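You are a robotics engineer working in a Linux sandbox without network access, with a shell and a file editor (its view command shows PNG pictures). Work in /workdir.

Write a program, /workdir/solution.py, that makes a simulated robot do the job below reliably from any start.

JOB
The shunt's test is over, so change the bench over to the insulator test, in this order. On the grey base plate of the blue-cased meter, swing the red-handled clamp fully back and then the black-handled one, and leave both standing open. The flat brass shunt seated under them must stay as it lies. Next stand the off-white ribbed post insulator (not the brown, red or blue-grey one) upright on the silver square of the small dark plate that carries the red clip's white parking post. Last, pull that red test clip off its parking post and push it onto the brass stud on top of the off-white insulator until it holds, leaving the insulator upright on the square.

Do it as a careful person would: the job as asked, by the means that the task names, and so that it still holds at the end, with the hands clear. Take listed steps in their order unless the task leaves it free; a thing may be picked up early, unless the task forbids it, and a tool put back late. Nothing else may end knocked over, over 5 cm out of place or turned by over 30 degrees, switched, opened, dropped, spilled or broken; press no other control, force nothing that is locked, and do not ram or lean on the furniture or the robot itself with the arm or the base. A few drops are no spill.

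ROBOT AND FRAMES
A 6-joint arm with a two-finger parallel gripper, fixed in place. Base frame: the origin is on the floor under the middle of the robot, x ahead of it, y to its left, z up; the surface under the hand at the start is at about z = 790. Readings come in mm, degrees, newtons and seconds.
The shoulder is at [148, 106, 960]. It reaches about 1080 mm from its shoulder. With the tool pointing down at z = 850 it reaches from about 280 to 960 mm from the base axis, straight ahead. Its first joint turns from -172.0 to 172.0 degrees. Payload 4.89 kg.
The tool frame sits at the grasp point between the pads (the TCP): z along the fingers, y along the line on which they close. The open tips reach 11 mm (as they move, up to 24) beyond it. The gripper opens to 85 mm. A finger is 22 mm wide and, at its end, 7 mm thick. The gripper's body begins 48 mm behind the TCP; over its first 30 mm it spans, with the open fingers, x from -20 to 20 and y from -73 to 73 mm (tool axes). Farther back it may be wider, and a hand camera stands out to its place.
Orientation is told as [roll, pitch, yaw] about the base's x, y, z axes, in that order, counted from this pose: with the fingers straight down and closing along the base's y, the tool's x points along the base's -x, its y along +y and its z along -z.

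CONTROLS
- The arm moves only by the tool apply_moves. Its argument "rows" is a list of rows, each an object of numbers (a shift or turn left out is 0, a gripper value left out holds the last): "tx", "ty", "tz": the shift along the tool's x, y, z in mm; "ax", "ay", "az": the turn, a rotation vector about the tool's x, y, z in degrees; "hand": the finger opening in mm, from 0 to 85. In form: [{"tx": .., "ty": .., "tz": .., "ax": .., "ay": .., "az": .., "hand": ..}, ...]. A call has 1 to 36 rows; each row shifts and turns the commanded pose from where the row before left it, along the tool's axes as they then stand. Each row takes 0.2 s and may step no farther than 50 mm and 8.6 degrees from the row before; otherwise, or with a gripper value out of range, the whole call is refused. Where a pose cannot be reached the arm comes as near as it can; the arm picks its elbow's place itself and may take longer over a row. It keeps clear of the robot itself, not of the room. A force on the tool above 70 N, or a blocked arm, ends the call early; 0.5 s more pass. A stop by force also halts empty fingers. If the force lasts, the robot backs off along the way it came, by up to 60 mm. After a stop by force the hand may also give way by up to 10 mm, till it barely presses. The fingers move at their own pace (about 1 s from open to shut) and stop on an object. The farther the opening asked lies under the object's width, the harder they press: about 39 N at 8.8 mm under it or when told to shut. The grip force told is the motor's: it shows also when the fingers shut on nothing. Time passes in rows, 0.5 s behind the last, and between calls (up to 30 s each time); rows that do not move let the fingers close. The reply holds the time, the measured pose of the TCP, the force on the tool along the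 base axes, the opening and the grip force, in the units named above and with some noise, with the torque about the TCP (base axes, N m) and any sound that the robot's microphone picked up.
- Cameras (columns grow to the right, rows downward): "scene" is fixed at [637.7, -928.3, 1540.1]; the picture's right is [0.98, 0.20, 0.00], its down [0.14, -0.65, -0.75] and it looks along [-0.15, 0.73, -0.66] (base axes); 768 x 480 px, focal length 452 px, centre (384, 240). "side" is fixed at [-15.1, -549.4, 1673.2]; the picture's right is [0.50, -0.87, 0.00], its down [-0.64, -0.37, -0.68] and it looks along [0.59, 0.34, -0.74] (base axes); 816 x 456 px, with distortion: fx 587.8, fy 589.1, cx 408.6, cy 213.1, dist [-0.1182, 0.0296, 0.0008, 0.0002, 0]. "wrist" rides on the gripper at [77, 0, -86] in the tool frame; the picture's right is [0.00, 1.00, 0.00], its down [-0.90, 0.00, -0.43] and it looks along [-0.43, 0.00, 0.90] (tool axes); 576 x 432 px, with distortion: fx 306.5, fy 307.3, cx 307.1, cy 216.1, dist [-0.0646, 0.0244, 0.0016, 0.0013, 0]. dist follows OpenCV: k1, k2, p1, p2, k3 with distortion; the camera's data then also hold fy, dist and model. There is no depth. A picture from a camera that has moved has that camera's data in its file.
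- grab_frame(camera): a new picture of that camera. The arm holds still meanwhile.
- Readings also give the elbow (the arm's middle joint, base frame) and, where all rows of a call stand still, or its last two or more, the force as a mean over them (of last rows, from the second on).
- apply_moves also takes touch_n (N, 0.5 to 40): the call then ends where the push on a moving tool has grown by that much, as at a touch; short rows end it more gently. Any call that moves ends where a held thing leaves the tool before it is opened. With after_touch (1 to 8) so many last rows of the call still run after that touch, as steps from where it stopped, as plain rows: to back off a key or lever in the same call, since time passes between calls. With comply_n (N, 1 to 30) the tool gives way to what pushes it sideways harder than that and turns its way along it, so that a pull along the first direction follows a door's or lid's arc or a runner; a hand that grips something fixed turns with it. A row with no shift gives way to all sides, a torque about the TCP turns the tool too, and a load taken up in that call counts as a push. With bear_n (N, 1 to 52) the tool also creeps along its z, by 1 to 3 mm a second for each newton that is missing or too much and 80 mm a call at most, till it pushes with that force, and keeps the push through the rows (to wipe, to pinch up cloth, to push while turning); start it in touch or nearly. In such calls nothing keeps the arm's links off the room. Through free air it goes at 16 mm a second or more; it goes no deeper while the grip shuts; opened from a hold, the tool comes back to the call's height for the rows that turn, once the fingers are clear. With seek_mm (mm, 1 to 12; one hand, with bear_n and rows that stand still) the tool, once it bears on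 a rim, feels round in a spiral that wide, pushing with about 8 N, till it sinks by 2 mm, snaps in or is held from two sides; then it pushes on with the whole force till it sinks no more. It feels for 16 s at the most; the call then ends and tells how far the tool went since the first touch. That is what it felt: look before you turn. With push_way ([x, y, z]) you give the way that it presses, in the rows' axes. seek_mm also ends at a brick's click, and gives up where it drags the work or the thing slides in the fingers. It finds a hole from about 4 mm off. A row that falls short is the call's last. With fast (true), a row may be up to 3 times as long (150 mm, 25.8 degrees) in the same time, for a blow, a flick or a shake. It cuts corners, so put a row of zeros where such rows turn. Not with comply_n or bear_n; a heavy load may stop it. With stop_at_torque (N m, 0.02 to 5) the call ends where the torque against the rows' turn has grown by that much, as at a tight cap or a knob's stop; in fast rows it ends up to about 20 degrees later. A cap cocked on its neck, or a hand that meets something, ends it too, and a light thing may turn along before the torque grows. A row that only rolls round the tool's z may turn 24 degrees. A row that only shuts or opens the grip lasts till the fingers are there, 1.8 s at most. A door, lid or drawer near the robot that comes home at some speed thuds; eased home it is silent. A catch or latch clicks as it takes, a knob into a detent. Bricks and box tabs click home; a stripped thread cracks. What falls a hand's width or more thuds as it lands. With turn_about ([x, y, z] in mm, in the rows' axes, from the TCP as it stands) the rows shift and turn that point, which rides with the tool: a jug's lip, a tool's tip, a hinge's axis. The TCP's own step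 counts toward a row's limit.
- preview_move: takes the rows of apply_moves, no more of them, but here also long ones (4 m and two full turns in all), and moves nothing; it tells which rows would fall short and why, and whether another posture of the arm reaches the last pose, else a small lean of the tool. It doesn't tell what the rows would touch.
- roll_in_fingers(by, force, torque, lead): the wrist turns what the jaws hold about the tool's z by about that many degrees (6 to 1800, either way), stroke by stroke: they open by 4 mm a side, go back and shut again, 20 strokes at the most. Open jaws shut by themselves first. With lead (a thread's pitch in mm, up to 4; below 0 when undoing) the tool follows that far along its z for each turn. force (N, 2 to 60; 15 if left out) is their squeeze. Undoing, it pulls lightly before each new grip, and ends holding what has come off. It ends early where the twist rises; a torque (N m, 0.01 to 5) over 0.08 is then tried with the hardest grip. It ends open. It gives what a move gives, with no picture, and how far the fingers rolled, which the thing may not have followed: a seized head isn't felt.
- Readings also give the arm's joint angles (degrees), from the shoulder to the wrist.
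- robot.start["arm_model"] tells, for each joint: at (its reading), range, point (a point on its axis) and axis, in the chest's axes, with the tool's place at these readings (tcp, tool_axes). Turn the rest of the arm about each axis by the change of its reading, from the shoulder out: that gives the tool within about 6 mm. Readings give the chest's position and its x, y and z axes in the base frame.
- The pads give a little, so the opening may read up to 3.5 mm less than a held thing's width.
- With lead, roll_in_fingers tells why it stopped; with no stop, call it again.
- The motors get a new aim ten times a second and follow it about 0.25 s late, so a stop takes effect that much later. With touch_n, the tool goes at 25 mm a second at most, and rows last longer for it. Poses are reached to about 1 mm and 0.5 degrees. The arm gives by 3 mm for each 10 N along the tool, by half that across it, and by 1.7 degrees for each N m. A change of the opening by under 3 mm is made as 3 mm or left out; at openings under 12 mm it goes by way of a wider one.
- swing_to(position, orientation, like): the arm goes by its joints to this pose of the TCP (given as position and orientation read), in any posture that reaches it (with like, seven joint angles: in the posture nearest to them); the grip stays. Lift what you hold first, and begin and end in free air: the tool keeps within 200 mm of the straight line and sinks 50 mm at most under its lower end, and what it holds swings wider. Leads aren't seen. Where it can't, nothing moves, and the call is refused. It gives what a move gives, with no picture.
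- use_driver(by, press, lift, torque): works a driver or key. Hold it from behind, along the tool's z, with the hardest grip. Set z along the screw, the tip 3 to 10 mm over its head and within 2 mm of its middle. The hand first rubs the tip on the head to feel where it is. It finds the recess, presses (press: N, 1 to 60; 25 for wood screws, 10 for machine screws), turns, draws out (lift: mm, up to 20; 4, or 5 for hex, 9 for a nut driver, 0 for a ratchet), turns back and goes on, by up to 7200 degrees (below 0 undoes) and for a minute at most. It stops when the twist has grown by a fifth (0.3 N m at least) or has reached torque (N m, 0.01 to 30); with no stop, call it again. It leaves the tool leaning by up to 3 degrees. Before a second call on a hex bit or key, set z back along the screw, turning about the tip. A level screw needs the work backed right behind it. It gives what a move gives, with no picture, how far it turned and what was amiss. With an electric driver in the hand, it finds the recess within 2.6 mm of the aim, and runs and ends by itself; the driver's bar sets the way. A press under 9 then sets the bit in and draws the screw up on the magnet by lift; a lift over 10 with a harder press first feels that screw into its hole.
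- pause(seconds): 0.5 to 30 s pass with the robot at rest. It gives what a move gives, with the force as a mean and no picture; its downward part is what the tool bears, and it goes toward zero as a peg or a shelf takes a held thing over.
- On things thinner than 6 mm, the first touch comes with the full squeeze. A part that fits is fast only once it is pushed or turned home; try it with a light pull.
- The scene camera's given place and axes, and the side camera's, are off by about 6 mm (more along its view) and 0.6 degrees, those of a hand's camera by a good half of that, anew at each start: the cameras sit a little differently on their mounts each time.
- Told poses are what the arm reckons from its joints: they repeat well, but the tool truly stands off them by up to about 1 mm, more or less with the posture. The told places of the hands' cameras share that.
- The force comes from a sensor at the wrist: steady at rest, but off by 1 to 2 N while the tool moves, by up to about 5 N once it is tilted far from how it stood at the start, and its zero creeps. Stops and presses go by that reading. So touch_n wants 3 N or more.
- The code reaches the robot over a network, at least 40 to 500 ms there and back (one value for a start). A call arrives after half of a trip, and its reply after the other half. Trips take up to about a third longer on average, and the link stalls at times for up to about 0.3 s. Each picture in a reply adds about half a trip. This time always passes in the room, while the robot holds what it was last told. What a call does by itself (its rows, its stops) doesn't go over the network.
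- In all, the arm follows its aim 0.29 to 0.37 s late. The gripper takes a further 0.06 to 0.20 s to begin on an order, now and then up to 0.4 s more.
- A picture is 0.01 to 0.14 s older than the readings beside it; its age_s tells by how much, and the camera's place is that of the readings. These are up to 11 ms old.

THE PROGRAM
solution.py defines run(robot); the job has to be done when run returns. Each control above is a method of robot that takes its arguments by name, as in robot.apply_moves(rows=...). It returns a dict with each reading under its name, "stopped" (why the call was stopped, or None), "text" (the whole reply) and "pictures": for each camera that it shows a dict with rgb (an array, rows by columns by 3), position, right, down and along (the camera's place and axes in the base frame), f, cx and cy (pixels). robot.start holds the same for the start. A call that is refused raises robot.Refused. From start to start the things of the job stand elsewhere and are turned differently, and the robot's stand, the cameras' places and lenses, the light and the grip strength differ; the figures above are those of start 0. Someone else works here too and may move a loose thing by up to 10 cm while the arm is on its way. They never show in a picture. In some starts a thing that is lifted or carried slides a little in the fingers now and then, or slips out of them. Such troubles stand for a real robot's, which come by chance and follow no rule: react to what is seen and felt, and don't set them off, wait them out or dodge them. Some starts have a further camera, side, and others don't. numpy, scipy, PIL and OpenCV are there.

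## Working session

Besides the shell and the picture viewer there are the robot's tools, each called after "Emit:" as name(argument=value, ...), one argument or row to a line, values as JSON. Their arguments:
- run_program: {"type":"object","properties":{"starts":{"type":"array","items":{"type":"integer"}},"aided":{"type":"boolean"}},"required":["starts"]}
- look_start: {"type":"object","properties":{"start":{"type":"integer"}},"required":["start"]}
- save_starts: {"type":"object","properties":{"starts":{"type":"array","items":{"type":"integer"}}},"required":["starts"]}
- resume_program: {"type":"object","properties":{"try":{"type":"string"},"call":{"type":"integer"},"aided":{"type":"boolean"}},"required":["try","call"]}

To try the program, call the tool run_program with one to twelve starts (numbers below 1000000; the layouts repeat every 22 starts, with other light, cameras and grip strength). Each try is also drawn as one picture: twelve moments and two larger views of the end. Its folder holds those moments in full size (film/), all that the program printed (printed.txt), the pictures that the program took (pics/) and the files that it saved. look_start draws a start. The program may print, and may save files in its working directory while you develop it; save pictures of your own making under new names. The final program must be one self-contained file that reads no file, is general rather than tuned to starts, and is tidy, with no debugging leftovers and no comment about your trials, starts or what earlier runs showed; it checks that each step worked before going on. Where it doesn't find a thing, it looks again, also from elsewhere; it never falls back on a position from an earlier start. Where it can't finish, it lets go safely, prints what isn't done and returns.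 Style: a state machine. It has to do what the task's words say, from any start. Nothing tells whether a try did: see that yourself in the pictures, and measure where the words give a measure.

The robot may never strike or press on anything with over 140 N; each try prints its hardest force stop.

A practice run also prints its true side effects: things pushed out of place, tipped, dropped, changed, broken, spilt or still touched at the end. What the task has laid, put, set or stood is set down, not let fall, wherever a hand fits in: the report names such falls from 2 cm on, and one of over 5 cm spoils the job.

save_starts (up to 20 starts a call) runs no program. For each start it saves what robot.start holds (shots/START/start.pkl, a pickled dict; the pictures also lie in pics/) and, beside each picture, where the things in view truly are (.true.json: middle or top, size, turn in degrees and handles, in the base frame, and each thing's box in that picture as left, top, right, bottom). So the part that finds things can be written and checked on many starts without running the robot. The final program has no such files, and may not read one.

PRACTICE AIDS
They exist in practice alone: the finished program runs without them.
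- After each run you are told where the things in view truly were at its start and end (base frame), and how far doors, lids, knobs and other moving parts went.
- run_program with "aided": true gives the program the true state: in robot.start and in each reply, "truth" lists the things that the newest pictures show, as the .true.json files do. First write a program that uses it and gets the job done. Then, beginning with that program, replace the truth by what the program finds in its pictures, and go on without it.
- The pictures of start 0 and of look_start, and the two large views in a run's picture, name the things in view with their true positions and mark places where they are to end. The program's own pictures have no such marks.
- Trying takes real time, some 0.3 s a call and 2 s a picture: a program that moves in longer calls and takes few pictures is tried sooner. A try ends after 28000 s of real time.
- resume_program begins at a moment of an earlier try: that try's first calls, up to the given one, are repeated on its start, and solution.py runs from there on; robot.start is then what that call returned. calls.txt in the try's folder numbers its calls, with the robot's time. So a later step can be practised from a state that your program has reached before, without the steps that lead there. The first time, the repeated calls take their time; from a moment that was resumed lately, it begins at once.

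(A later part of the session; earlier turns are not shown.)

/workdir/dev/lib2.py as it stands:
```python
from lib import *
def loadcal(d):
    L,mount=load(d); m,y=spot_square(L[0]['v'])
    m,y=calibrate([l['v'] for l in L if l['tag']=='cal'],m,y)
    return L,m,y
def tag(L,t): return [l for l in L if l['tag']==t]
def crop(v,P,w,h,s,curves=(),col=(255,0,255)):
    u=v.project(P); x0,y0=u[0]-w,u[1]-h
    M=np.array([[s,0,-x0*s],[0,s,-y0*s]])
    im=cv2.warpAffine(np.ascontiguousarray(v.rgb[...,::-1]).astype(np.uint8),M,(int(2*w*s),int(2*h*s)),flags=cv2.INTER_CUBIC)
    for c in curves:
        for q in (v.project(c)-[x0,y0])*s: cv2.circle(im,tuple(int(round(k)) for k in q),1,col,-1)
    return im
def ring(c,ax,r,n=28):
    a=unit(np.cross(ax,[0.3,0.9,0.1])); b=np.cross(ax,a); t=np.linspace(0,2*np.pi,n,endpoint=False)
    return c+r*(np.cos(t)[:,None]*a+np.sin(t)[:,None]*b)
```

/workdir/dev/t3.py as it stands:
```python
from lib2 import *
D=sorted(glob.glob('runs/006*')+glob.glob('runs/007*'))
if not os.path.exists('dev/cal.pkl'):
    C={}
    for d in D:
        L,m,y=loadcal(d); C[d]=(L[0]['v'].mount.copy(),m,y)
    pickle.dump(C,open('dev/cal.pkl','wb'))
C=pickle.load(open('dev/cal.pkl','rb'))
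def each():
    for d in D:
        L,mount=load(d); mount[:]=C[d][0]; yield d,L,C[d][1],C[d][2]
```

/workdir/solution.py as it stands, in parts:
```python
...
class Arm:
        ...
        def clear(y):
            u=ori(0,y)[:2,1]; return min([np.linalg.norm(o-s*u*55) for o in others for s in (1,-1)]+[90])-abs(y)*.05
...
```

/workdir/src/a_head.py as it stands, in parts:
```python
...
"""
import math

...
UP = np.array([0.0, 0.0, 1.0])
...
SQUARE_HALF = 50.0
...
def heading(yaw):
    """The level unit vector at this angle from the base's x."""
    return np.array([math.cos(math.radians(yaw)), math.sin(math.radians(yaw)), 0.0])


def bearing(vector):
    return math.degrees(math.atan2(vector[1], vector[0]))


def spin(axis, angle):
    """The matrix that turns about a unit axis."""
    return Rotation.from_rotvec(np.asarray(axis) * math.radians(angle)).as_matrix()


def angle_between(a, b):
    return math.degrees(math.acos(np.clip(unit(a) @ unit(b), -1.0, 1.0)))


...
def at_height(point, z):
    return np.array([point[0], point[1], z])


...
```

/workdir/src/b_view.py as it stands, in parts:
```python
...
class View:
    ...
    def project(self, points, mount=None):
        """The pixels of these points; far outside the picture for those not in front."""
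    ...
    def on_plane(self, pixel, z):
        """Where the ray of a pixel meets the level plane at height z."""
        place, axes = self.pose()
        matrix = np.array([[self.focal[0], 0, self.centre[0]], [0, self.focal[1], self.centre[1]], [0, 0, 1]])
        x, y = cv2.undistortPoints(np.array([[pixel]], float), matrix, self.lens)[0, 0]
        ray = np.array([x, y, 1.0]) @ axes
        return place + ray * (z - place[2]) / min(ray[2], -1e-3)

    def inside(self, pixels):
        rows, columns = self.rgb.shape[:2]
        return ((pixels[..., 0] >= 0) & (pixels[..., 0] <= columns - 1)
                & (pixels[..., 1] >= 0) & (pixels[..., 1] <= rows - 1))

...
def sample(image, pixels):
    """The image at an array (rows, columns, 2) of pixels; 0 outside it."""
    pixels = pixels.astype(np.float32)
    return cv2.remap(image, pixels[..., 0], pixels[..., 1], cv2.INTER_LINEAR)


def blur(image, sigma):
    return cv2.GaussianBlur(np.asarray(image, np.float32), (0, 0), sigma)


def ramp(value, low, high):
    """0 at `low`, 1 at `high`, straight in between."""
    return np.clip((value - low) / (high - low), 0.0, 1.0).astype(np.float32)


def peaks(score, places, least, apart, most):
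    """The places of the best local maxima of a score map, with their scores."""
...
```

View /workdir/dev/v.png

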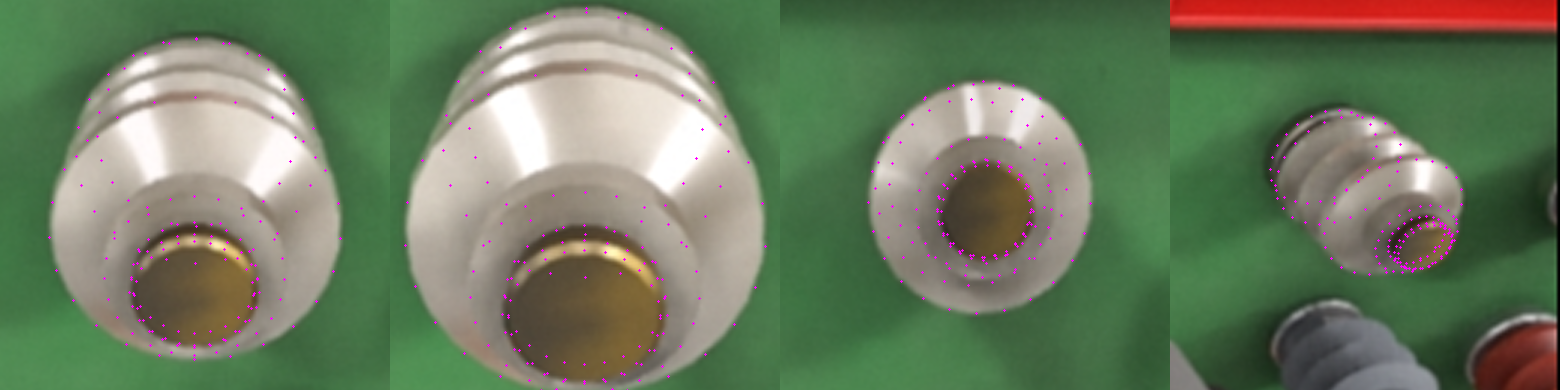

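```bash
cd /workdir && cat > src/d_outline.py <<'E'

# ---------------------------------------------------------------- outlines of known shapes

def round_body(profile):
    """Points on a round body about z, from pairs of height and radius."""
    return np.array([radius * heading(turn) + height * UP
                     for height, radius in profile for turn in range(0, 360, 15)])


def boxy_body(half_x, half_y, corner, profile):
    """Points on a box with rounded corners about z, from pairs of height and inset."""
    return np.array([((corner - inset) * heading(turn) + [half_x - corner, half_y - corner, height]) * [x, y, 1]
                     for height, inset in profile for turn in (0, 30, 60, 90) for x in (1, -1) for y in (1, -1)])


def find_edges(view, image, points, reach):
    """Look across the expected outline of a convex body for a fall in `image`.  Gives, for spots
    along the outline: their mix of the body's points, outward normal, edge pixel and weight."""
    count, step = 48, 0.5
    pixels = view.project(points)
    first = cv2.convexHull(pixels.astype(np.float32), returnPoints=False)[:, 0]
    second = np.roll(first, -1)
    sides = pixels[second] - pixels[first]
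    lengths = np.linalg.norm(sides, axis=1) + 1e-9
    ends = np.cumsum(lengths)
    along = (np.arange(count) + 0.5) / count * ends[-1]
    side, each = np.searchsorted(ends, along), np.arange(count)
    mix = np.zeros((count, len(points)))
    mix[each, first[side]] = (ends[side] - along) / lengths[side]
    mix[each, second[side]] += 1 - mix.sum(1)
    spots = view.project(mix @ points)
    normals = sides[side, ::-1] * [1, -1] / lengths[side, None]

    offsets = np.arange(-reach - 1, reach + 1 + step / 2, step)
    profile = sample(image, spots[:, None] + offsets[:, None] * normals[:, None])
    fall, offsets = profile[:, :-4] - profile[:, 4:], offsets[2:-2]
    best = 1 + np.argmax((fall * np.exp(-0.5 * (offsets / reach) ** 2))[:, 1:-1], axis=1)
    before, top, after = (fall[each, best + k] for k in (-1, 0, 1))
    bend = np.minimum(before - 2 * top + after, -1e-3)
    edges = spots + (offsets[best] + step * np.clip((before - after) / (2 * bend), -2, 2))[:, None] * normals
    seen = view.inside(spots - reach) & view.inside(spots + reach)
    return mix, normals, edges, seen * ramp(top / view.light, 0.04, 0.16)


def fit_outline(views, parts, place, start, spread, reach=8):
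    """Fit a thing's pose to its edges in the views.  `parts` are pairs of a colour measure and
    a convex body; `place(x, body)` puts a body in the base frame; `start` and `spread` say what
    is expected of x.  Returns x and the share of the outline that was found."""
    start, spread = np.array(start, float), np.array(spread, float)
    layers = [(view, blur(measure(view.rgb), 0.8), body) for view in views for measure, body in parts]
    x = start
    for span in (reach, reach, max(reach // 2, 3), 3, 3):
        found = [(view, body, *find_edges(view, image, place(x, body), span)) for view, image, body in layers]
        weights = np.concatenate([entry[-1] for entry in found])

        def misses(x):
            return np.concatenate([((view.project(place(x, mix @ body)) - edges) * normals).sum(1)
                                   for view, body, mix, normals, edges, _ in found])

        x = least_squares(lambda x: np.r_[weights * misses(x), (x - start) / spread], x, x_scale=spread,
                          loss="cauchy", f_scale=span / 3, max_nfev=12).x
    return x, float(np.mean((weights > 0.3) & (abs(misses(x)) < 1.5)))


class Sighting(NamedTuple):
    """A thing's place and axes, and the share of its outline that bears them out."""
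    place: np.ndarray
    axes: np.ndarray
    share: float

    @property
    def tilt(self):
        return angle_between(self.axes[:, 2], UP)

    @property
    def yaw(self):
        return bearing(self.axes[:, 1]) - 90

    def along(self, length):
        return self.place + length * self.axes[:, 2]


def fit_pose(views, parts, place, axes, shift, turn, reach=8):
    """Fit a rigid thing that is expected within `shift` of `place` and within `turn` of `axes`;
    both are given along its own axes."""
    def moved(x):
        return place + axes @ x[:3], axes @ Rotation.from_rotvec(np.radians(x[3:])).as_matrix()

    def put(x, body):
        new_place, new_axes = moved(x)
        return new_place + body @ new_axes.T

    x, share = fit_outline(views, parts, put, np.zeros(6), np.maximum(np.r_[shift, turn], 0.02), reach)
    return Sighting(*moved(x), share)

E
cat > src/b_view2.py <<'E'

# ---------------------------------------------------------------- colours

def redness(rgb):
    return rgb @ np.float32([1, -2, 1])


def darkness(rgb):
    return -rgb.mean(-1)


def brassiness(rgb):
    return -rgb[..., 2]


def paleness(rgb):
    return 2 * rgb.min(-1) - rgb.max(-1)


def is_red(view):
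    rgb = view.rgb
    return ramp((rgb[..., 0] - rgb[..., 1:].max(-1)) / (rgb[..., 0] + 10), 0.45, 0.6)


def is_black(view):
    return ramp(view.rgb.max(-1) / view.light, 0.7, 0.5)


def is_green(view):
    rgb = blur(view.rgb, 0.8)
    return ramp((rgb[..., 1] - rgb[..., ::2].max(-1)) / (rgb[..., 1] + 10), 0.1, 0.2)


def is_off_white(view, silver):
    """Light, nearly colourless, and warmer than the colour `silver`."""
    rgb = blur(view.rgb, 0.8) * (silver.mean() / silver)
    light = rgb.mean(-1) + 4
    warmth = (rgb[..., 0] - rgb[..., 2]) / light
    greenness = (rgb[..., 1] - rgb[..., ::2].mean(-1)) / light
    return (ramp(light / view.light, 0.6, 0.8) * ramp(warmth, 0.02, 0.07) * ramp(warmth, 0.42, 0.3)
            * ramp(abs(greenness), 0.16, 0.1))

E
cat > src/e_things.py <<'E'

# ---------------------------------------------------------------- the clamps

HANDLE = round_body([(-30, 9), (30, 9)])
HANDLE_SLOPE = 17.0             # of a shut clamp's handle, rising to its free end
HANDLE_HEIGHT = 91.0            # of its middle over the bench
HANDLE_TO_PIVOT = np.array([147.0, 0.0, -37.0])
CLAMP_SPACING = 100.0
CLAMP_OPEN = 80.0


class Clamp:
    """A toggle clamp; `middle` is that of its handle when shut, `yaw` the way to its pivot."""

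    def __init__(self, name, measure, middle, yaw):
        self.name, self.parts, self.middle, self.yaw = name, [(measure, HANDLE)], middle, yaw
        self.angle = 0.0

    def swung(self, angle, points):
        """Where points of the shut lever are at this angle."""
        pivot = self.middle + spin(UP, self.yaw) @ HANDLE_TO_PIVOT
        return pivot + (points - pivot) @ spin(heading(self.yaw + 90), angle).T

    def handle_axes(self):
        return spin(UP, self.yaw) @ spin([0, 1, 0], HANDLE_SLOPE - 90)

    def locate(self, views):
        """Refine the shut handle's pose; tells whether the views bear it out."""
        handle = fit_pose(views, self.parts, self.middle, self.handle_axes(), [8, 8, 8], [5, 0.3, 0], 12)
        self.middle, self.yaw = handle.place, bearing(-handle.axes[:, 2])
        return handle.share > 0.6

    def measure_angle(self, view):
        """Read the lever's angle from a view; tells whether its handle showed."""
        def put(x, body):
            return self.swung(x[0], self.middle + body @ self.handle_axes().T) + x[1:]

        fits = [fit_outline([view], self.parts, put, [angle, 0, 0, 0], [8, 0.3, 0.8, 0.3])
                for angle in np.arange(CLAMP_OPEN, -1, -8)]
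        x, share = max(fits, key=lambda fit: fit[1])
        if share > 0.55:
            self.angle = x[0]
        return share > 0.55


def spot_clamps(view, bench):
    """The red and the black clamp, from a pair of such bars side by side; or None."""
    step = 2.5
    bars = np.dstack([is_red(view), is_black(view)])
    best = (0.35, None)
    for yaw in range(-48, 49, 6):
        plan, places = view.plan(bars, view.on_plane(view.centre, bench + HANDLE_HEIGHT), 300, step, yaw)
        bar = cv2.blur(plan, (round(12 / step), round(48 / step)))
        flank = round(18 / step)
        lone = bar - np.maximum(np.roll(bar, flank, 1), np.roll(bar, -flank, 1))
        for side in (1, -1):
            score = np.minimum(lone[..., 0], np.roll(lone[..., 1], -side * round(CLAMP_SPACING / step), 1))
            score = score + 0.2 * lone[..., 0]
            for red, value in peaks(score, places, best[0], 50, 1):
                black = red + side * CLAMP_SPACING * heading(yaw + 90)
                best = (value, [Clamp("red", redness, red, yaw), Clamp("black", darkness, black, yaw)])
    return best[1]


# ---------------------------------------------------------------- the insulator

INSULATOR = [(brassiness, round_body([(84, 12), (89, 12), (90, 11)])),
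             (paleness, round_body([(6, 26), (21, 30), (66, 30), (84, 18)]))]
INSULATOR_HEIGHT, INSULATOR_RADIUS = 90.0, 30.0


def ring_mean(plan, step, inner, outer):
    """The mean of a plan over a ring round each of its cells."""
    ticks = step * np.arange(-math.ceil(outer / step), math.ceil(outer / step) + 1)
    radius = np.hypot(ticks[:, None], ticks)
    ring = ((radius >= inner) & (radius <= outer)).astype(np.float32)
    return cv2.filter2D(plan, -1, ring / ring.sum(), borderType=cv2.BORDER_CONSTANT)


def spot_insulator(view, floor, silver):
    """The off-white insulator with its brass stud, upright at about this height; or None."""
    step = 2.0
    pale = is_off_white(view, silver)
    balanced = view.rgb * (silver.mean() / silver)
    brass = ramp((balanced[..., 0] - balanced[..., 2]) / (balanced[..., 0] + 10), 0.1, 0.3) * (1 - pale)
    middle = view.on_plane(view.centre, floor)
    top, places = view.plan(np.dstack([pale, brass]), at_height(middle, floor + 87), 400, step)
    shed, _ = view.plan(pale, at_height(middle, floor + 66), 400, step)
    score = ring_mean(shed, step, 19, 27) * ring_mean(top[..., 0], step, 14, 18) * ring_mean(top[..., 1], step, 0, 10)
    found = [fit_pose([view], INSULATOR, at_height(place, floor), np.eye(3), [8, 8, 2], [2, 2, 0], 6)
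             for place, _ in peaks(score, places, 0.15, 40, 3)]
    return max((thing for thing in found if thing.share > 0.55), key=lambda thing: thing.share, default=None)


# ---------------------------------------------------------------- the clip

BOOT = [(redness, boxy_body(12.8, 10.8, 5, [(15, 0.4), (20, 0), (54.5, 0), (57.7, 1.4), (59, 4.5)]))]
POST_HEIGHT = 64.0              # of the parking post over the square


def spot_clip(views, middle, half):
    """The red clip, upright within `half` of `middle` with its foot at that height; or None."""
    step = 2.0
    score = 1.0
    for view in views:
        plan, places = view.plan(is_red(view), middle + 40 * UP, half, step)
        score = score * ring_mean(plan, step, 0, 11) * (1 - ring_mean(plan, step, 28, 36))
    found = [fit_pose(views, BOOT, place - 40 * UP, spin(UP, yaw), [8, 8, 4], [3, 3, 30])
             for place, _ in peaks(score, places, 0.55 ** len(views), 30, 3) for yaw in (0, 60, -60)]
    return max((thing for thing in found if thing.share > 0.6), key=lambda thing: thing.share, default=None)
E
sed -i 's/^import math$/import math\nfrom typing import NamedTuple/' src/a_head.py
cat >> src/c_square.py <<'E'

def silver_colour(views, middle):
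    """The square's colour as the hand camera renders it."""
    patches = [view.plan(view.rgb, middle, SQUARE_HALF / 2, 2.0)[0] for view in views]
    return np.median(np.reshape(patches, (-1, 3)), axis=0)

E
cat > dev/t8.py <<'E'
from t3 import *
for d,L,m,y in each():
    silver=silver_colour([l['v'] for l in tag(L,'cal')],m); bench=m[2]-12
    out=[]
    t0=time.time()
    for l in L:
        s=spot_insulator(l['v'],bench,silver)
        if s is None: out.append('-'); continue
        t=TT(l,'post insulator',s.place)
        e=np.linalg.norm(np.array(t['centre'])[:2]-s.place[:2]) if t else 99
        out.append(f"{l['tag'][:6]}:{e:.0f}/{s.share:.2f}")
    print(d[5:],silver,round((time.time()-t0)/len(L),2),*out)
for d,L,m,y in each():
    out=[];bench=m[2]-12
    for l in L[:9]:
        c=spot_clamps(l['v'],bench)
        if c is None: out.append('-'); continue
        out.append(f"{l['tag']}:{np.linalg.norm(c[0].middle-m-[-32,-340,79]):.0f},{np.linalg.norm(c[1].middle-m-[-32,-440,79]):.0f},{c[0].yaw}")
    c=spot_clamps(tag(L,'clampA')[0]['v'],bench); V=[l['v'] for l in L if l['tag'].startswith('clamp')]
    ok=[k.locate(V) for k in c]
    o=tag(L,'open'); t0=time.time()
    r=[(k.measure_angle(l['v']),round(float(k.angle),1)) for k,l in ((c[0],o[0]),(c[1],o[0]),(c[0],o[1]),(c[1],o[1]))]
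    print(d[5:],*out,ok,np.round([k.yaw for k in c],1),r,round(time.time()-t0,1))
E
python3 dev/t8.py
```

```text
006_start0 [177.47 181.62 183.83] 0.27 survey:2/0.98 cal:0/0.92 cal:5/0.69 cal:445/0.56 - - - - - - - insSur:1/1.00 ins:2/0.99 insAbo:2/0.95 - - stud:1/0.85 clipA:5/0.76 clipB:7/0.76 - clipCa:2/0.67 end:6/0.58
006_start13 [161.82 163.15 166.47] 0.26 survey:0/0.79 cal:2/1.00 cal:3/0.69 cal:3/0.68 - cal:2/0.98 - - - - - insSur:3/1.00 ins:3/0.98 insAbo:3/0.94 insHel:2/0.65 - stud:3/0.82 clipA:1/0.78 clipB:5/0.78 - - end:4/0.65
006_start4 [186.17 183.39 181.19] 0.28 - - cal:5/0.72 cal:303/0.60 - - - - - - - insSur:2/0.84 ins:2/0.98 insAbo:2/0.92 - - stud:1/0.85 clipA:2/0.75 clipB:1/0.77 - clipCa:1/0.71 end:3/0.61
007_start1 [172.36 180.   189.89] 0.28 survey:4/0.92 cal:2/0.85 cal:5/0.70 cal:425/0.57 - - - - - - - insSur:3/1.00 ins:3/0.99 insAbo:3/0.99 - - stud:1/0.92 clipA:2/0.82 clipB:1/0.84 - - end:2/0.68
007_start10 [171.18 174.09 174.  ] 0.21 survey:3/1.00 cal:1/1.00 cal:3/0.71 cal:2/0.68 - cal:1/0.97 - - - - - insSur:2/0.99 ins:13/1.00 insAbo:2/0.94 ins:2/0.97 insAbo:2/0.95 - - stud:1/0.89 clipA:0/0.80 clipB:1/0.83 clipGr:7/0.58 clipCa:1/0.68 end:5/0.57
007_start12 [168.4  172.21 181.1 ] 0.26 survey:2/0.97 cal:2/0.99 cal:3/0.64 cal:1/0.71 - cal:1/0.71 - - - - - insSur:2/0.98 ins:1/1.00 insAbo:2/0.94 - - stud:1/0.95 clipA:7/0.73 clipB:4/0.77 - clipCa:0/0.76 end:1/0.65
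007_start14 [172.69 171.16 171.79] 0.22 survey:3/1.00 cal:3/0.97 cal:3/0.66 cal:2/0.73 cal:2/0.82 cal:2/0.97 - - - - - insSur:2/0.99 ins:2/0.97 insAbo:2/0.92 - - stud:6/0.78 clipA:2/0.80 clipB:2/0.79 - clipCa:7/0.66 end:5/0.62
007_start16 [168.15 163.56 163.43] 0.25 survey:3/1.00 cal:1/0.98 - cal:451/0.58 - - - - - - - insSur:2/1.00 ins:2/0.99 insAbo:2/0.97 - - stud:1/0.80 clipA:5/0.79 clipB:4/0.78 clipGr:7/0.55 clipCa:1/0.70 end:2/0.56
007_start2 [169.39 166.12 169.24] 0.25 - cal:2/0.93 cal:18/0.62 - - - - - - - - insSur:2/0.94 ins:2/0.99 insAbo:1/0.80 ins:2/0.99 insAbo:2/0.97 - - stud:1/0.86 clipA:1/0.78 clipB:3/0.75 - clipCa:1/0.70 end:3/0.61
007_start3 [175.62 176.59 176.5 ] 0.21 survey:2/0.77 cal:2/0.84 cal:4/0.68 cal:395/0.59 - - - - - - - insSur:3/1.00 ins:2/0.99 insAbo:3/0.95 - - stud:15/0.62 clipA:0/0.81 clipB:0/0.82 clipGr:1/0.56 clipCa:1/0.62 end:6/0.58
007_start5 [163.12 159.54 158.08] 0.23 survey:3/0.73 cal:2/0.82 cal:14/0.78 - - - - - - - - insSur:1/1.00 ins:3/0.98 insAbo:2/0.99 - - - clipA:2/0.78 clipB:2/0.81 - - -
007_start7 [179.65 184.   184.44] 0.24 survey:2/1.00 cal:2/0.98 cal:3/0.66 cal:2/0.59 - cal:2/0.58 - - - - - insSur:1/1.00 ins:1/0.99 insAbo:1/0.88 - - stud:7/0.75 clipA:0/0.76 clipB:3/0.79 clipGr:7/0.55 clipCa:1/0.68 end:6/0.57
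007_start8 [168.31 164.69 165.04] 0.22 survey:2/0.79 cal:2/0.99 cal:6/0.65 cal:440/0.58 - - - - - - - insSur:2/0.98 ins:2/1.00 insAbo:2/0.97 - - stud:5/0.79 clipA:1/0.75 clipB:4/0.71 - clipCa:6/0.62 -
006_start0 survey:212,226,-30 cal:626,664,42 cal:602,762,48 cal:220,228,-24 cal:28,221,-30 cal:195,374,-48 clampA:5,5,0 clampB:8,3,6 clampC:28,8,12 [True, True] [ 0.  -0.4] [(True, 79.5), (False, 0.0), (True, 79.9), (True, 80.0)] 1.8
006_start13 survey:216,217,-24 cal:211,194,-12 cal:414,490,48 cal:221,229,-24 cal:26,218,-30 cal:193,373,-48 clampA:5,5,0 clampB:6,6,0 clampC:8,3,-6 [True, True] [-0.  -0.3] [(True, 79.5), (False, 0.0), (True, 79.9), (True, 79.7)] 1.8
006_start4 survey:174,320,0 cal:195,344,-6 cal:622,783,48 cal:221,229,-24 cal:22,212,-36 cal:193,373,-48 clampA:7,7,0 clampB:4,4,0 clampC:11,11,0 [True, True] [ 0.2 -0.2] [(True, 79.1), (False, 0.0), (True, 79.7), (True, 79.2)] 1.8
007_start1 survey:213,401,18 cal:184,333,0 cal:576,737,48 cal:225,234,-24 cal:27,220,-30 cal:194,354,-6 clampA:5,5,0 clampB:6,5,6 clampC:12,196,24 [True, True] [ 0.3 -0.4] [(True, 79.6), (False, 0.0), (True, 79.8), (True, 79.8)] 1.3
007_start10 survey:214,405,12 cal:191,337,0 cal:615,775,48 cal:220,228,-24 cal:236,223,-12 cal:191,371,-48 clampA:7,7,0 clampB:9,2,6 clampC:3,197,24 [True, True] [ 0.1 -0.1] [(True, 79.5), (False, 0.0), (True, 79.7), (True, 79.5)] 2.6
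007_start12 survey:639,811,42 cal:198,346,-6 cal:417,493,48 cal:221,229,-24 cal:30,223,-30 cal:193,373,-48 clampA:6,6,0 clampB:6,5,6 clampC:8,196,24 [True, True] [ 0.3 -0.3] [(True, 80.0), (False, 0.0), (True, 80.0), (True, 80.1)] 1.8
007_start14 survey:627,643,24 cal:624,672,48 cal:552,712,48 cal:224,232,-24 cal:26,218,-30 cal:190,352,-6 clampA:5,5,0 clampB:5,5,0 clampC:2,2,0 [True, True] [ 0.4 -0.1] [(True, 79.9), (False, 0.0), (True, 79.8), (True, 79.9)] 1.8
007_start16 survey:214,402,18 cal:182,332,0 cal:416,493,48 cal:224,233,-24 cal:169,173,6 cal:213,405,6 clampA:8,8,0 clampB:5,5,0 clampC:5,198,24 [True, True] [ 0.  -0.5] [(True, 79.5), (False, 0.0), (True, 79.6), (True, 79.5)] 1.8
007_start2 survey:12,29,24 cal:176,195,12 cal:420,496,48 - cal:28,218,-36 cal:192,357,-12 clampA:7,7,0 clampB:5,6,6 clampC:13,5,6 [True, True] [ 0.3 -0.6] [(True, 79.9), (False, 0.0), (True, 79.8), (True, 79.9)] 1.8
007_start3 survey:21,21,24 cal:175,185,6 cal:648,819,36 cal:220,224,-18 cal:26,219,-30 cal:189,369,-48 clampA:5,5,0 clampB:6,6,0 clampC:5,5,0 [True, True] [ 0.1 -0.3] [(True, 79.8), (False, 0.0), (True, 79.7), (True, 79.7)] 1.5
007_start5 survey:421,551,24 cal:160,169,6 cal:408,485,48 cal:223,237,-30 cal:29,221,-30 cal:187,349,-6 clampA:6,6,0 clampB:5,5,0 clampC:6,197,24 [True, True] [-0.1 -0.5] [(True, 79.6), (False, 0.0), (True, 79.9), (True, 79.8)] 1.5
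007_start7 survey:204,399,-24 cal:602,650,48 cal:551,711,48 cal:220,228,-24 cal:21,211,-36 cal:193,372,-48 clampA:7,7,0 clampB:5,5,6 clampC:4,4,0 [True, True] [ 0.1 -0.6] [(True, 79.3), (False, 0.0), (True, 80.2), (True, 79.7)] 1.9
007_start8 survey:415,588,-30 cal:185,204,12 cal:578,741,48 cal:224,232,-24 cal:28,221,-30 cal:181,348,-6 clampA:4,4,0 clampB:3,3,0 clampC:256,306,48 [True, True] [ 0.1 -0.4] [(True, 80.0), (False, 0.0), (True, 79.7), (True, 79.9)] 1.9
```

```bash
cd /workdir && python3 - <<'E'
s=open('src/e_things.py').read()
a=s.index('def spot_clamps'); b=s.index('# ---------------------------------------------------------------- the insulator')
s=s[:a]+'''def spot_clamps(view, bench):
    """The red and the black clamp, from a pair of such bars side by side; or None."""
    step = 2.5
    bars = np.dstack([is_red(view), is_black(view)])
    flank, spacing = round(18 / step), round(CLAMP_SPACING / step)
    pairs = []
    for yaw in range(-48, 49, 6):
        plan, places = view.plan(bars, view.on_plane(view.centre, bench + HANDLE_HEIGHT), 300, step, yaw)
        bar = cv2.blur(plan, (round(12 / step), round(48 / step)))
        lone = bar - (np.roll(bar, flank, 1) + np.roll(bar, -flank, 1)) / 2
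        for side in (1, -1):
            score = np.maximum(lone[..., 0], 0) * np.roll(lone[..., 1], -side * spacing, 1)
            pairs += [(value, yaw, side, red) for red, value in peaks(score, places, 0.3, 50, 2)]
    for _, yaw, side, red in sorted(pairs, key=lambda pair: -pair[0])[:12]:
        black = red + side * CLAMP_SPACING * heading(yaw + 90)
        clamps = [Clamp("red", redness, red, yaw), Clamp("black", darkness, black, yaw)]
        if all(clamp.locate([view]) for clamp in clamps):
            return clamps
    return None


'''+s[b:]
s=s.replace('return handle.share > 0.6','return handle.share > 0.7')
s=s.replace('''INSULATOR = [(brassiness, round_body([(84, 12), (89, 12), (90, 11)])),
             (paleness, round_body([(6, 26), (21, 30), (66, 30), (84, 18)]))]
''','''STUD = [(brassiness, round_body([(84, 12), (89, 12), (90, 11)]))]
SHEDS = [(paleness, round_body([(6, 26), (21, 30), (66, 30), (84, 18)]))]
''')
a=s.index('    found = [fit_pose([view], INSULATOR'); b=s.index('# ---------------------------------------------------------------- the clip')
s=s[:a]+'''    for place, sc in peaks(score, places, 0.05, 40, 3):
        thing = fit_pose([view], STUD, at_height(place, floor), np.eye(3), [8, 8, 0], [0, 0, 0], 6)
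        DBG.append((thing,sc))
    return None
DBG=[]

'''+s[b:]
open('src/e_things.py','w').write(s)
E
cat > dev/t8.py <<'E'
from t3 import *
for d,L,m,y in each():
    silver=silver_colour([l['v'] for l in tag(L,'cal')],m); bench=m[2]-12
    out=[]; on=0
    for l in L:
        if l['tag']=='stud': on=12
        if l['tag'] in ('insHeld','insCarried'): continue
        DBG.clear(); spot_insulator(l['v'],bench+on,silver)
        for s,sc in DBG:
            t=TT(l,'post insulator',s.place)
            e=np.linalg.norm(np.array(t['centre'])[:2]-s.place[:2]) if t else 99
            out.append(f"{l['tag'][:6]}:{e:.0f}/{sc:.2f}/{s.share:.2f}")
    print(d[5:],*out)
for d,L,m,y in each():
    out=[];bench=m[2]-12
    for l in L[:9]:
        c=spot_clamps(l['v'],bench)
        if c is None: out.append('-'); continue
        out.append(f"{l['tag']}:{np.linalg.norm(c[0].middle-m-[-32,-340,79]):.0f},{np.linalg.norm(c[1].middle-m-[-32,-440,79]):.0f},{c[0].yaw:.0f}")
    print(d[5:],*out)
E
python3 dev/t8.py
```

```text
006_start0 survey:0/0.88/1.00 survey:109/0.24/0.23 survey:3/0.21/0.58 cal:1/0.59/0.85 cal:184/0.07/0.23 cal:213/0.06/0.71 cal:1/0.73/0.60 cal:65/0.22/0.33 cal:102/0.14/0.12 cal:404/0.17/0.88 cal:534/0.13/0.75 cal:186/0.13/0.21 cal:703/0.06/0.44 cal:526/0.06/0.69 cal:548/0.06/0.50 clampB:934/0.46/0.44 clampB:967/0.12/0.29 clampB:1007/0.10/0.54 clampC:947/0.47/0.44 clampC:988/0.14/0.31 clampC:900/0.11/0.35 open:267/0.47/0.38 open:308/0.21/0.56 open:41/0.07/0.38 open:182/0.46/0.44 open:206/0.17/0.50 insSur:0/0.85/1.00 insSur:2/0.24/0.50 insSur:69/0.21/0.21 ins:0/0.71/1.00 ins:60/0.23/0.12 ins:48/0.16/0.19 insAbo:0/0.66/0.96 insAbo:53/0.21/0.27 stud:1/0.82/1.00 clipA:2/0.53/0.94 clipA:352/0.05/0.60 clipB:1/0.60/0.90 clipGr:1/0.20/0.38 clipCa:1/0.53/0.75 end:1/0.43/0.56
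006_start13 survey:0/0.41/0.73 survey:209/0.14/0.33 survey:225/0.13/0.35 cal:1/0.55/1.00 cal:173/0.06/0.19 cal:1/0.66/0.56 cal:145/0.17/0.31 cal:116/0.10/0.35 cal:1/0.51/0.58 cal:394/0.17/0.90 cal:399/0.12/0.44 cal:1/0.30/0.60 cal:483/0.08/0.56 cal:447/0.06/0.69 cal:2/0.53/1.00 clampB:857/0.39/0.40 clampB:909/0.28/0.44 clampB:943/0.06/0.75 clampC:874/0.47/0.48 clampC:825/0.12/0.40 clampC:908/0.12/0.35 open:267/0.48/0.40 open:305/0.19/0.58 open:181/0.44/0.46 open:204/0.16/0.56 open:600/0.07/0.38 insSur:1/0.77/1.00 insSur:2/0.24/0.60 insSur:65/0.23/0.25 ins:0/0.51/1.00 insAbo:0/0.51/0.96 stud:0/0.77/1.00 clipA:2/0.42/0.90 clipB:2/0.48/0.88 clipGr:2/0.27/0.35 clipCa:4/0.47/0.54 end:1/0.43/0.69
006_start4 survey:211/0.19/0.21 survey:220/0.19/0.29 survey:254/0.09/0.19 cal:1/0.60/0.69 cal:226/0.14/0.38 cal:265/0.13/0.60 cal:48/0.17/0.21 cal:259/0.16/0.92 cal:373/0.12/0.83 cal:511/0.07/0.62 cal:544/0.06/0.52 clampB:847/0.37/0.46 clampB:955/0.29/0.29 clampB:848/0.11/0.42 clampC:852/0.48/0.42 clampC:814/0.12/0.40 clampC:887/0.11/0.35 open:267/0.37/0.42 open:309/0.17/0.58 open:525/0.05/0.44 open:180/0.43/0.40 open:204/0.17/0.58 insSur:1/0.59/0.79 insSur:1/0.24/0.65 insSur:63/0.21/0.21 ins:1/0.67/1.00 ins:133/0.21/0.19 ins:92/0.06/0.29 insAbo:1/0.55/0.94 stud:1/0.77/1.00 clipA:1/0.54/0.92 clipB:1/0.53/0.94 clipGr:1/0.42/0.52 clipCa:2/0.53/0.77 end:4/0.42/0.71
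007_start1 survey:2/0.47/0.90 survey:225/0.25/0.31 survey:126/0.23/0.19 cal:1/0.55/0.79 cal:1/0.80/0.60 cal:51/0.29/0.50 cal:90/0.19/0.54 cal:382/0.17/0.85 cal:94/0.11/0.52 cal:432/0.10/0.69 cal:569/0.07/0.50 cal:551/0.05/0.83 clampB:948/0.45/0.44 clampB:986/0.22/0.31 clampB:1026/0.12/0.56 clampC:957/0.43/0.46 clampC:996/0.11/0.38 clampC:909/0.08/0.35 open:265/0.47/0.38 open:39/0.29/0.40 open:305/0.19/0.58 open:178/0.43/0.44 open:203/0.16/0.50 open:576/0.05/0.42 insSur:1/0.85/1.00 insSur:114/0.19/0.17 insSur:2/0.19/0.56 ins:1/0.49/1.00 ins:75/0.22/0.15 ins:66/0.14/0.02 insAbo:0/0.54/1.00 insAbo:60/0.23/0.19 insAbo:49/0.22/0.27 stud:1/0.78/1.00 clipA:2/0.41/0.90 clipA:351/0.05/0.60 clipB:1/0.51/0.94 clipGr:1/0.38/0.52 clipCa:1/0.56/0.75 end:1/0.49/0.60
007_start10 survey:0/0.71/1.00 survey:237/0.26/0.29 survey:205/0.24/0.21 cal:1/0.64/1.00 cal:191/0.09/0.35 cal:213/0.06/0.77 cal:1/0.58/0.56 cal:120/0.16/0.50 cal:218/0.14/0.60 cal:1/0.68/0.58 cal:404/0.17/0.90 cal:478/0.11/0.79 cal:506/0.06/0.60 cal:2/0.54/0.96 clampB:930/0.22/0.44 clampC:893/0.44/0.46 clampC:935/0.11/0.40 clampC:846/0.09/0.42 open:264/0.46/0.48 open:305/0.17/0.54 open:528/0.06/0.40 open:269/0.43/0.42 open:291/0.16/0.62 insSur:0/0.80/1.00 insSur:2/0.24/0.50 insSur:100/0.22/0.23 ins:2/0.70/0.98 ins:61/0.10/0.25 insAbo:0/0.63/0.96 insAbo:43/0.13/0.19 insAbo:14/0.05/0.23 ins:0/0.69/1.00 ins:59/0.23/0.19 ins:1/0.20/0.67 insAbo:0/0.63/0.94 insAbo:43/0.13/0.23 insAbo:13/0.07/0.21 stud:1/0.77/1.00 clipA:1/0.56/1.00 clipB:1/0.59/0.94 clipGr:2/0.50/0.67 clipCa:1/0.50/0.75 end:0/0.44/0.56
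007_start12 survey:1/0.69/0.96 survey:518/0.08/0.54 survey:449/0.07/0.54 cal:1/0.78/1.00 cal:395/0.05/0.29 cal:495/0.05/0.46 cal:0/0.62/0.58 cal:259/0.11/0.62 cal:120/0.10/0.29 cal:1/0.65/0.71 cal:417/0.15/0.90 cal:512/0.11/0.79 cal:494/0.07/0.48 cal:1/0.55/0.69 clampB:895/0.40/0.44 clampB:914/0.22/0.29 clampB:960/0.10/0.48 clampC:905/0.42/0.44 clampC:943/0.10/0.25 open:265/0.46/0.40 open:608/0.26/0.38 open:304/0.21/0.58 open:180/0.40/0.44 open:202/0.15/0.50 insSur:0/0.81/0.96 insSur:84/0.20/0.25 insSur:89/0.19/0.10 ins:1/0.70/1.00 ins:36/0.08/0.23 ins:74/0.06/0.31 insAbo:1/0.71/0.98 stud:1/0.81/1.00 clipA:1/0.51/0.88 clipA:329/0.05/0.33 clipB:1/0.58/0.90 clipGr:1/0.49/0.52 clipCa:0/0.62/0.79 end:1/0.48/0.62
007_start14 survey:2/0.69/1.00 survey:498/0.09/0.48 survey:448/0.07/0.62 cal:2/0.86/0.96 cal:109/0.12/0.38 cal:124/0.09/0.50 cal:2/0.67/0.60 cal:168/0.21/0.44 cal:72/0.17/0.21 cal:2/0.59/0.65 cal:367/0.18/0.92 cal:131/0.16/0.44 cal:2/0.77/0.96 cal:2/0.78/1.00 cal:155/0.07/0.33 clampB:853/0.47/0.46 clampB:869/0.21/0.38 clampB:921/0.10/0.58 clampC:864/0.48/0.46 clampC:912/0.12/0.35 clampC:827/0.07/0.54 open:266/0.49/0.44 open:307/0.20/0.54 open:179/0.45/0.44 open:204/0.16/0.60 insSur:1/0.80/1.00 insSur:102/0.23/0.15 insSur:116/0.22/0.21 ins:0/0.62/1.00 ins:69/0.08/0.52 insAbo:0/0.53/0.85 stud:0/0.75/1.00 stud:163/0.06/0.31 clipA:2/0.53/1.00 clipB:2/0.61/0.92 clipGr:2/0.40/0.48 clipCa:1/0.51/0.75 end:1/0.44/0.69
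007_start16 survey:1/0.80/1.00 survey:278/0.26/0.23 survey:163/0.25/0.35 cal:2/0.78/1.00 cal:2/0.19/0.29 cal:115/0.14/0.31 cal:177/0.13/0.31 cal:1/0.27/0.42 cal:431/0.17/0.90 cal:488/0.10/0.56 cal:512/0.05/0.54 cal:485/0.05/0.52 cal:12/0.18/0.33 clampB:911/0.43/0.38 clampB:932/0.25/0.38 clampB:847/0.08/0.77 clampC:929/0.47/0.44 clampC:907/0.13/0.54 clampC:972/0.12/0.46 open:266/0.47/0.44 open:307/0.17/0.54 open:213/0.05/0.31 open:179/0.43/0.40 open:207/0.15/0.62 open:180/0.06/0.38 insSur:1/0.81/1.00 insSur:81/0.22/0.17 insSur:164/0.21/0.21 ins:0/0.58/1.00 ins:38/0.10/0.12 ins:71/0.07/0.50 insAbo:0/0.58/0.94 stud:0/0.73/1.00 clipA:2/0.52/1.00 clipB:2/0.61/0.92 clipGr:2/0.49/0.58 clipCa:1/0.51/0.75 end:1/0.42/0.56
007_start2 survey:13/0.30/0.50 survey:557/0.07/0.44 survey:472/0.05/0.50 cal:1/0.64/0.92 cal:397/0.06/0.31 cal:522/0.06/0.35 cal:9/0.27/0.33 cal:33/0.14/0.71 cal:261/0.13/0.56 cal:421/0.15/0.92 cal:468/0.11/0.77 cal:553/0.10/0.71 cal:518/0.09/0.48 cal:548/0.06/0.50 cal:700/0.06/0.44 clampB:944/0.47/0.33 clampB:964/0.18/0.29 clampB:1009/0.12/0.46 clampC:959/0.48/0.42 clampC:1009/0.13/0.44 clampC:907/0.08/0.42 open:265/0.47/0.44 open:307/0.19/0.54 open:584/0.06/0.38 open:179/0.45/0.42 open:206/0.15/0.62 open:163/0.06/0.48 insSur:1/0.81/0.90 insSur:83/0.23/0.08 insSur:78/0.23/0.27 ins:1/0.73/1.00 ins:57/0.27/0.12 ins:39/0.24/0.19 insAbo:1/0.62/0.71 insAbo:17/0.27/0.50 insAbo:30/0.15/0.25 ins:1/0.73/1.00 ins:79/0.22/0.17 ins:87/0.22/0.15 insAbo:0/0.67/0.98 insAbo:8/0.09/0.25 stud:1/0.76/1.00 clipA:1/0.54/1.00 clipA:330/0.07/0.33 clipB:0/0.55/0.92 clipGr:1/0.48/0.54 clipCa:1/0.53/0.77 end:4/0.42/0.65
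007_start3 survey:1/0.39/0.69 survey:502/0.06/0.50 survey:396/0.05/0.58 cal:2/0.42/0.79 cal:1/0.65/0.54 cal:56/0.24/0.42 cal:72/0.24/0.50 cal:2/0.50/0.48 cal:365/0.19/0.90 cal:58/0.14/0.42 cal:560/0.06/0.52 clampB:985/0.26/0.42 clampC:937/0.48/0.44 clampC:970/0.13/0.38 clampC:907/0.08/0.54 open:265/0.47/0.44 open:304/0.18/0.56 open:178/0.43/0.42 open:201/0.12/0.56 open:166/0.09/0.58 insSur:1/0.73/1.00 insSur:88/0.24/0.33 insSur:81/0.23/0.17 ins:1/0.53/1.00 ins:66/0.28/0.15 ins:78/0.23/0.00 insAbo:0/0.55/0.92 insAbo:3/0.15/0.44 stud:0/0.73/1.00 clipA:1/0.41/1.00 clipB:1/0.41/0.90 clipGr:2/0.31/0.65 clipCa:5/0.44/0.60 end:4/0.40/0.62
007_start5 survey:4/0.47/0.69 survey:543/0.07/0.50 survey:427/0.06/0.35 cal:4/0.57/0.75 cal:143/0.07/0.25 cal:364/0.06/0.29 cal:4/0.80/0.56 cal:57/0.30/0.46 cal:97/0.18/0.46 cal:390/0.16/0.88 cal:107/0.12/0.50 cal:538/0.11/0.83 cal:530/0.07/0.46 cal:561/0.06/0.50 clampB:950/0.46/0.52 clampB:985/0.29/0.38 clampB:1022/0.09/0.56 clampC:962/0.45/0.46 clampC:1002/0.11/0.40 clampC:912/0.09/0.40 open:265/0.46/0.40 open:305/0.18/0.56 open:179/0.44/0.42 open:204/0.15/0.46 open:178/0.06/0.33 insSur:2/0.80/1.00 insSur:76/0.24/0.21 insSur:94/0.23/0.19 ins:2/0.48/0.98 ins:81/0.24/0.06 ins:68/0.19/0.15 insAbo:2/0.55/1.00 insAbo:62/0.27/0.19 insAbo:52/0.21/0.21 stud:2/0.68/1.00 clipA:3/0.44/0.92 clipB:3/0.48/0.92 clipGr:3/0.40/0.58 clipCa:6/0.46/0.52 end:4/0.41/0.65
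007_start7 survey:0/0.71/1.00 survey:128/0.19/0.33 survey:119/0.18/0.21 cal:1/0.73/0.98 cal:126/0.11/0.44 cal:0/0.62/0.77 cal:49/0.20/0.46 cal:30/0.13/0.50 cal:1/0.60/0.62 cal:366/0.16/0.92 cal:24/0.15/0.27 cal:510/0.06/0.54 cal:1/0.45/0.52 clampB:931/0.28/0.33 clampC:913/0.44/0.44 clampC:952/0.11/0.40 clampC:865/0.07/0.44 open:266/0.48/0.40 open:305/0.19/0.56 open:614/0.07/0.42 open:180/0.43/0.40 open:201/0.14/0.50 insSur:0/0.82/1.00 insSur:113/0.14/0.17 insSur:143/0.13/0.17 ins:1/0.52/1.00 ins:8/0.06/0.27 ins:38/0.05/0.35 insAbo:1/0.43/0.94 insAbo:17/0.07/0.35 stud:1/0.74/1.00 clipA:1/0.44/0.83 clipB:2/0.58/0.85 clipGr:1/0.52/0.58 clipCa:0/0.47/0.73 end:0/0.45/0.62
007_start8 survey:2/0.40/0.67 survey:520/0.05/0.40 cal:2/0.42/1.00 cal:148/0.08/0.31 cal:141/0.08/0.38 cal:1/0.62/0.52 cal:91/0.17/0.44 cal:53/0.13/0.71 cal:404/0.15/0.90 cal:160/0.12/0.52 cal:531/0.12/0.79 cal:498/0.10/0.48 cal:528/0.07/0.56 clampB:923/0.44/0.52 clampB:993/0.12/0.52 clampB:943/0.07/0.29 clampC:931/0.48/0.42 clampC:978/0.12/0.35 clampC:884/0.12/0.35 open:265/0.47/0.44 open:304/0.19/0.56 open:177/0.44/0.44 open:203/0.16/0.58 insSur:1/0.84/0.98 insSur:73/0.22/0.21 insSur:79/0.20/0.19 ins:0/0.64/0.98 ins:3/0.11/0.42 ins:51/0.11/0.10 insAbo:0/0.59/1.00 insAbo:61/0.08/0.33 stud:0/0.81/1.00 clipA:1/0.51/1.00 clipB:1/0.39/0.88 clipGr:6/0.25/0.31 clipCa:0/0.49/0.73 end:3/0.42/0.48
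006_start0 - - - - - - clampA:5,5,-0 clampB:3,6,-0 clampC:6,5,-0
006_start13 survey:15,192,-9 - - - - - clampA:3,3,-0 clampB:2,3,-0 clampC:5,3,-1
006_start4 - - - - - - clampA:3,3,-0 clampB:2,4,0 clampC:5,3,-0
007_start1 - - - - - - clampA:4,4,-0 clampB:3,5,-0 -
007_start10 - - - - - - clampA:3,3,-0 clampB:2,3,-0 -
007_start12 - - - - - - clampA:4,6,-0 clampB:3,7,0 clampC:6,6,-0
007_start14 - - - - - - clampA:2,4,0 clampB:2,5,0 -
007_start16 - - - - - - clampA:2,1,-0 clampB:2,2,-0 clampC:5,3,-0
007_start2 - - - - - - clampA:3,5,-0 clampB:3,6,0 -
007_start3 - - - - - - clampA:3,4,-0 clampB:2,4,0 -
007_start5 - - - - - - clampA:3,4,-0 clampB:3,4,-0 -
007_start7 - - - - - - clampA:4,4,-0 clampB:2,4,0 clampC:7,5,-1
007_start8 - - - - - - clampA:3,4,-0 clampB:2,5,-0 clampC:6,5,-0
```

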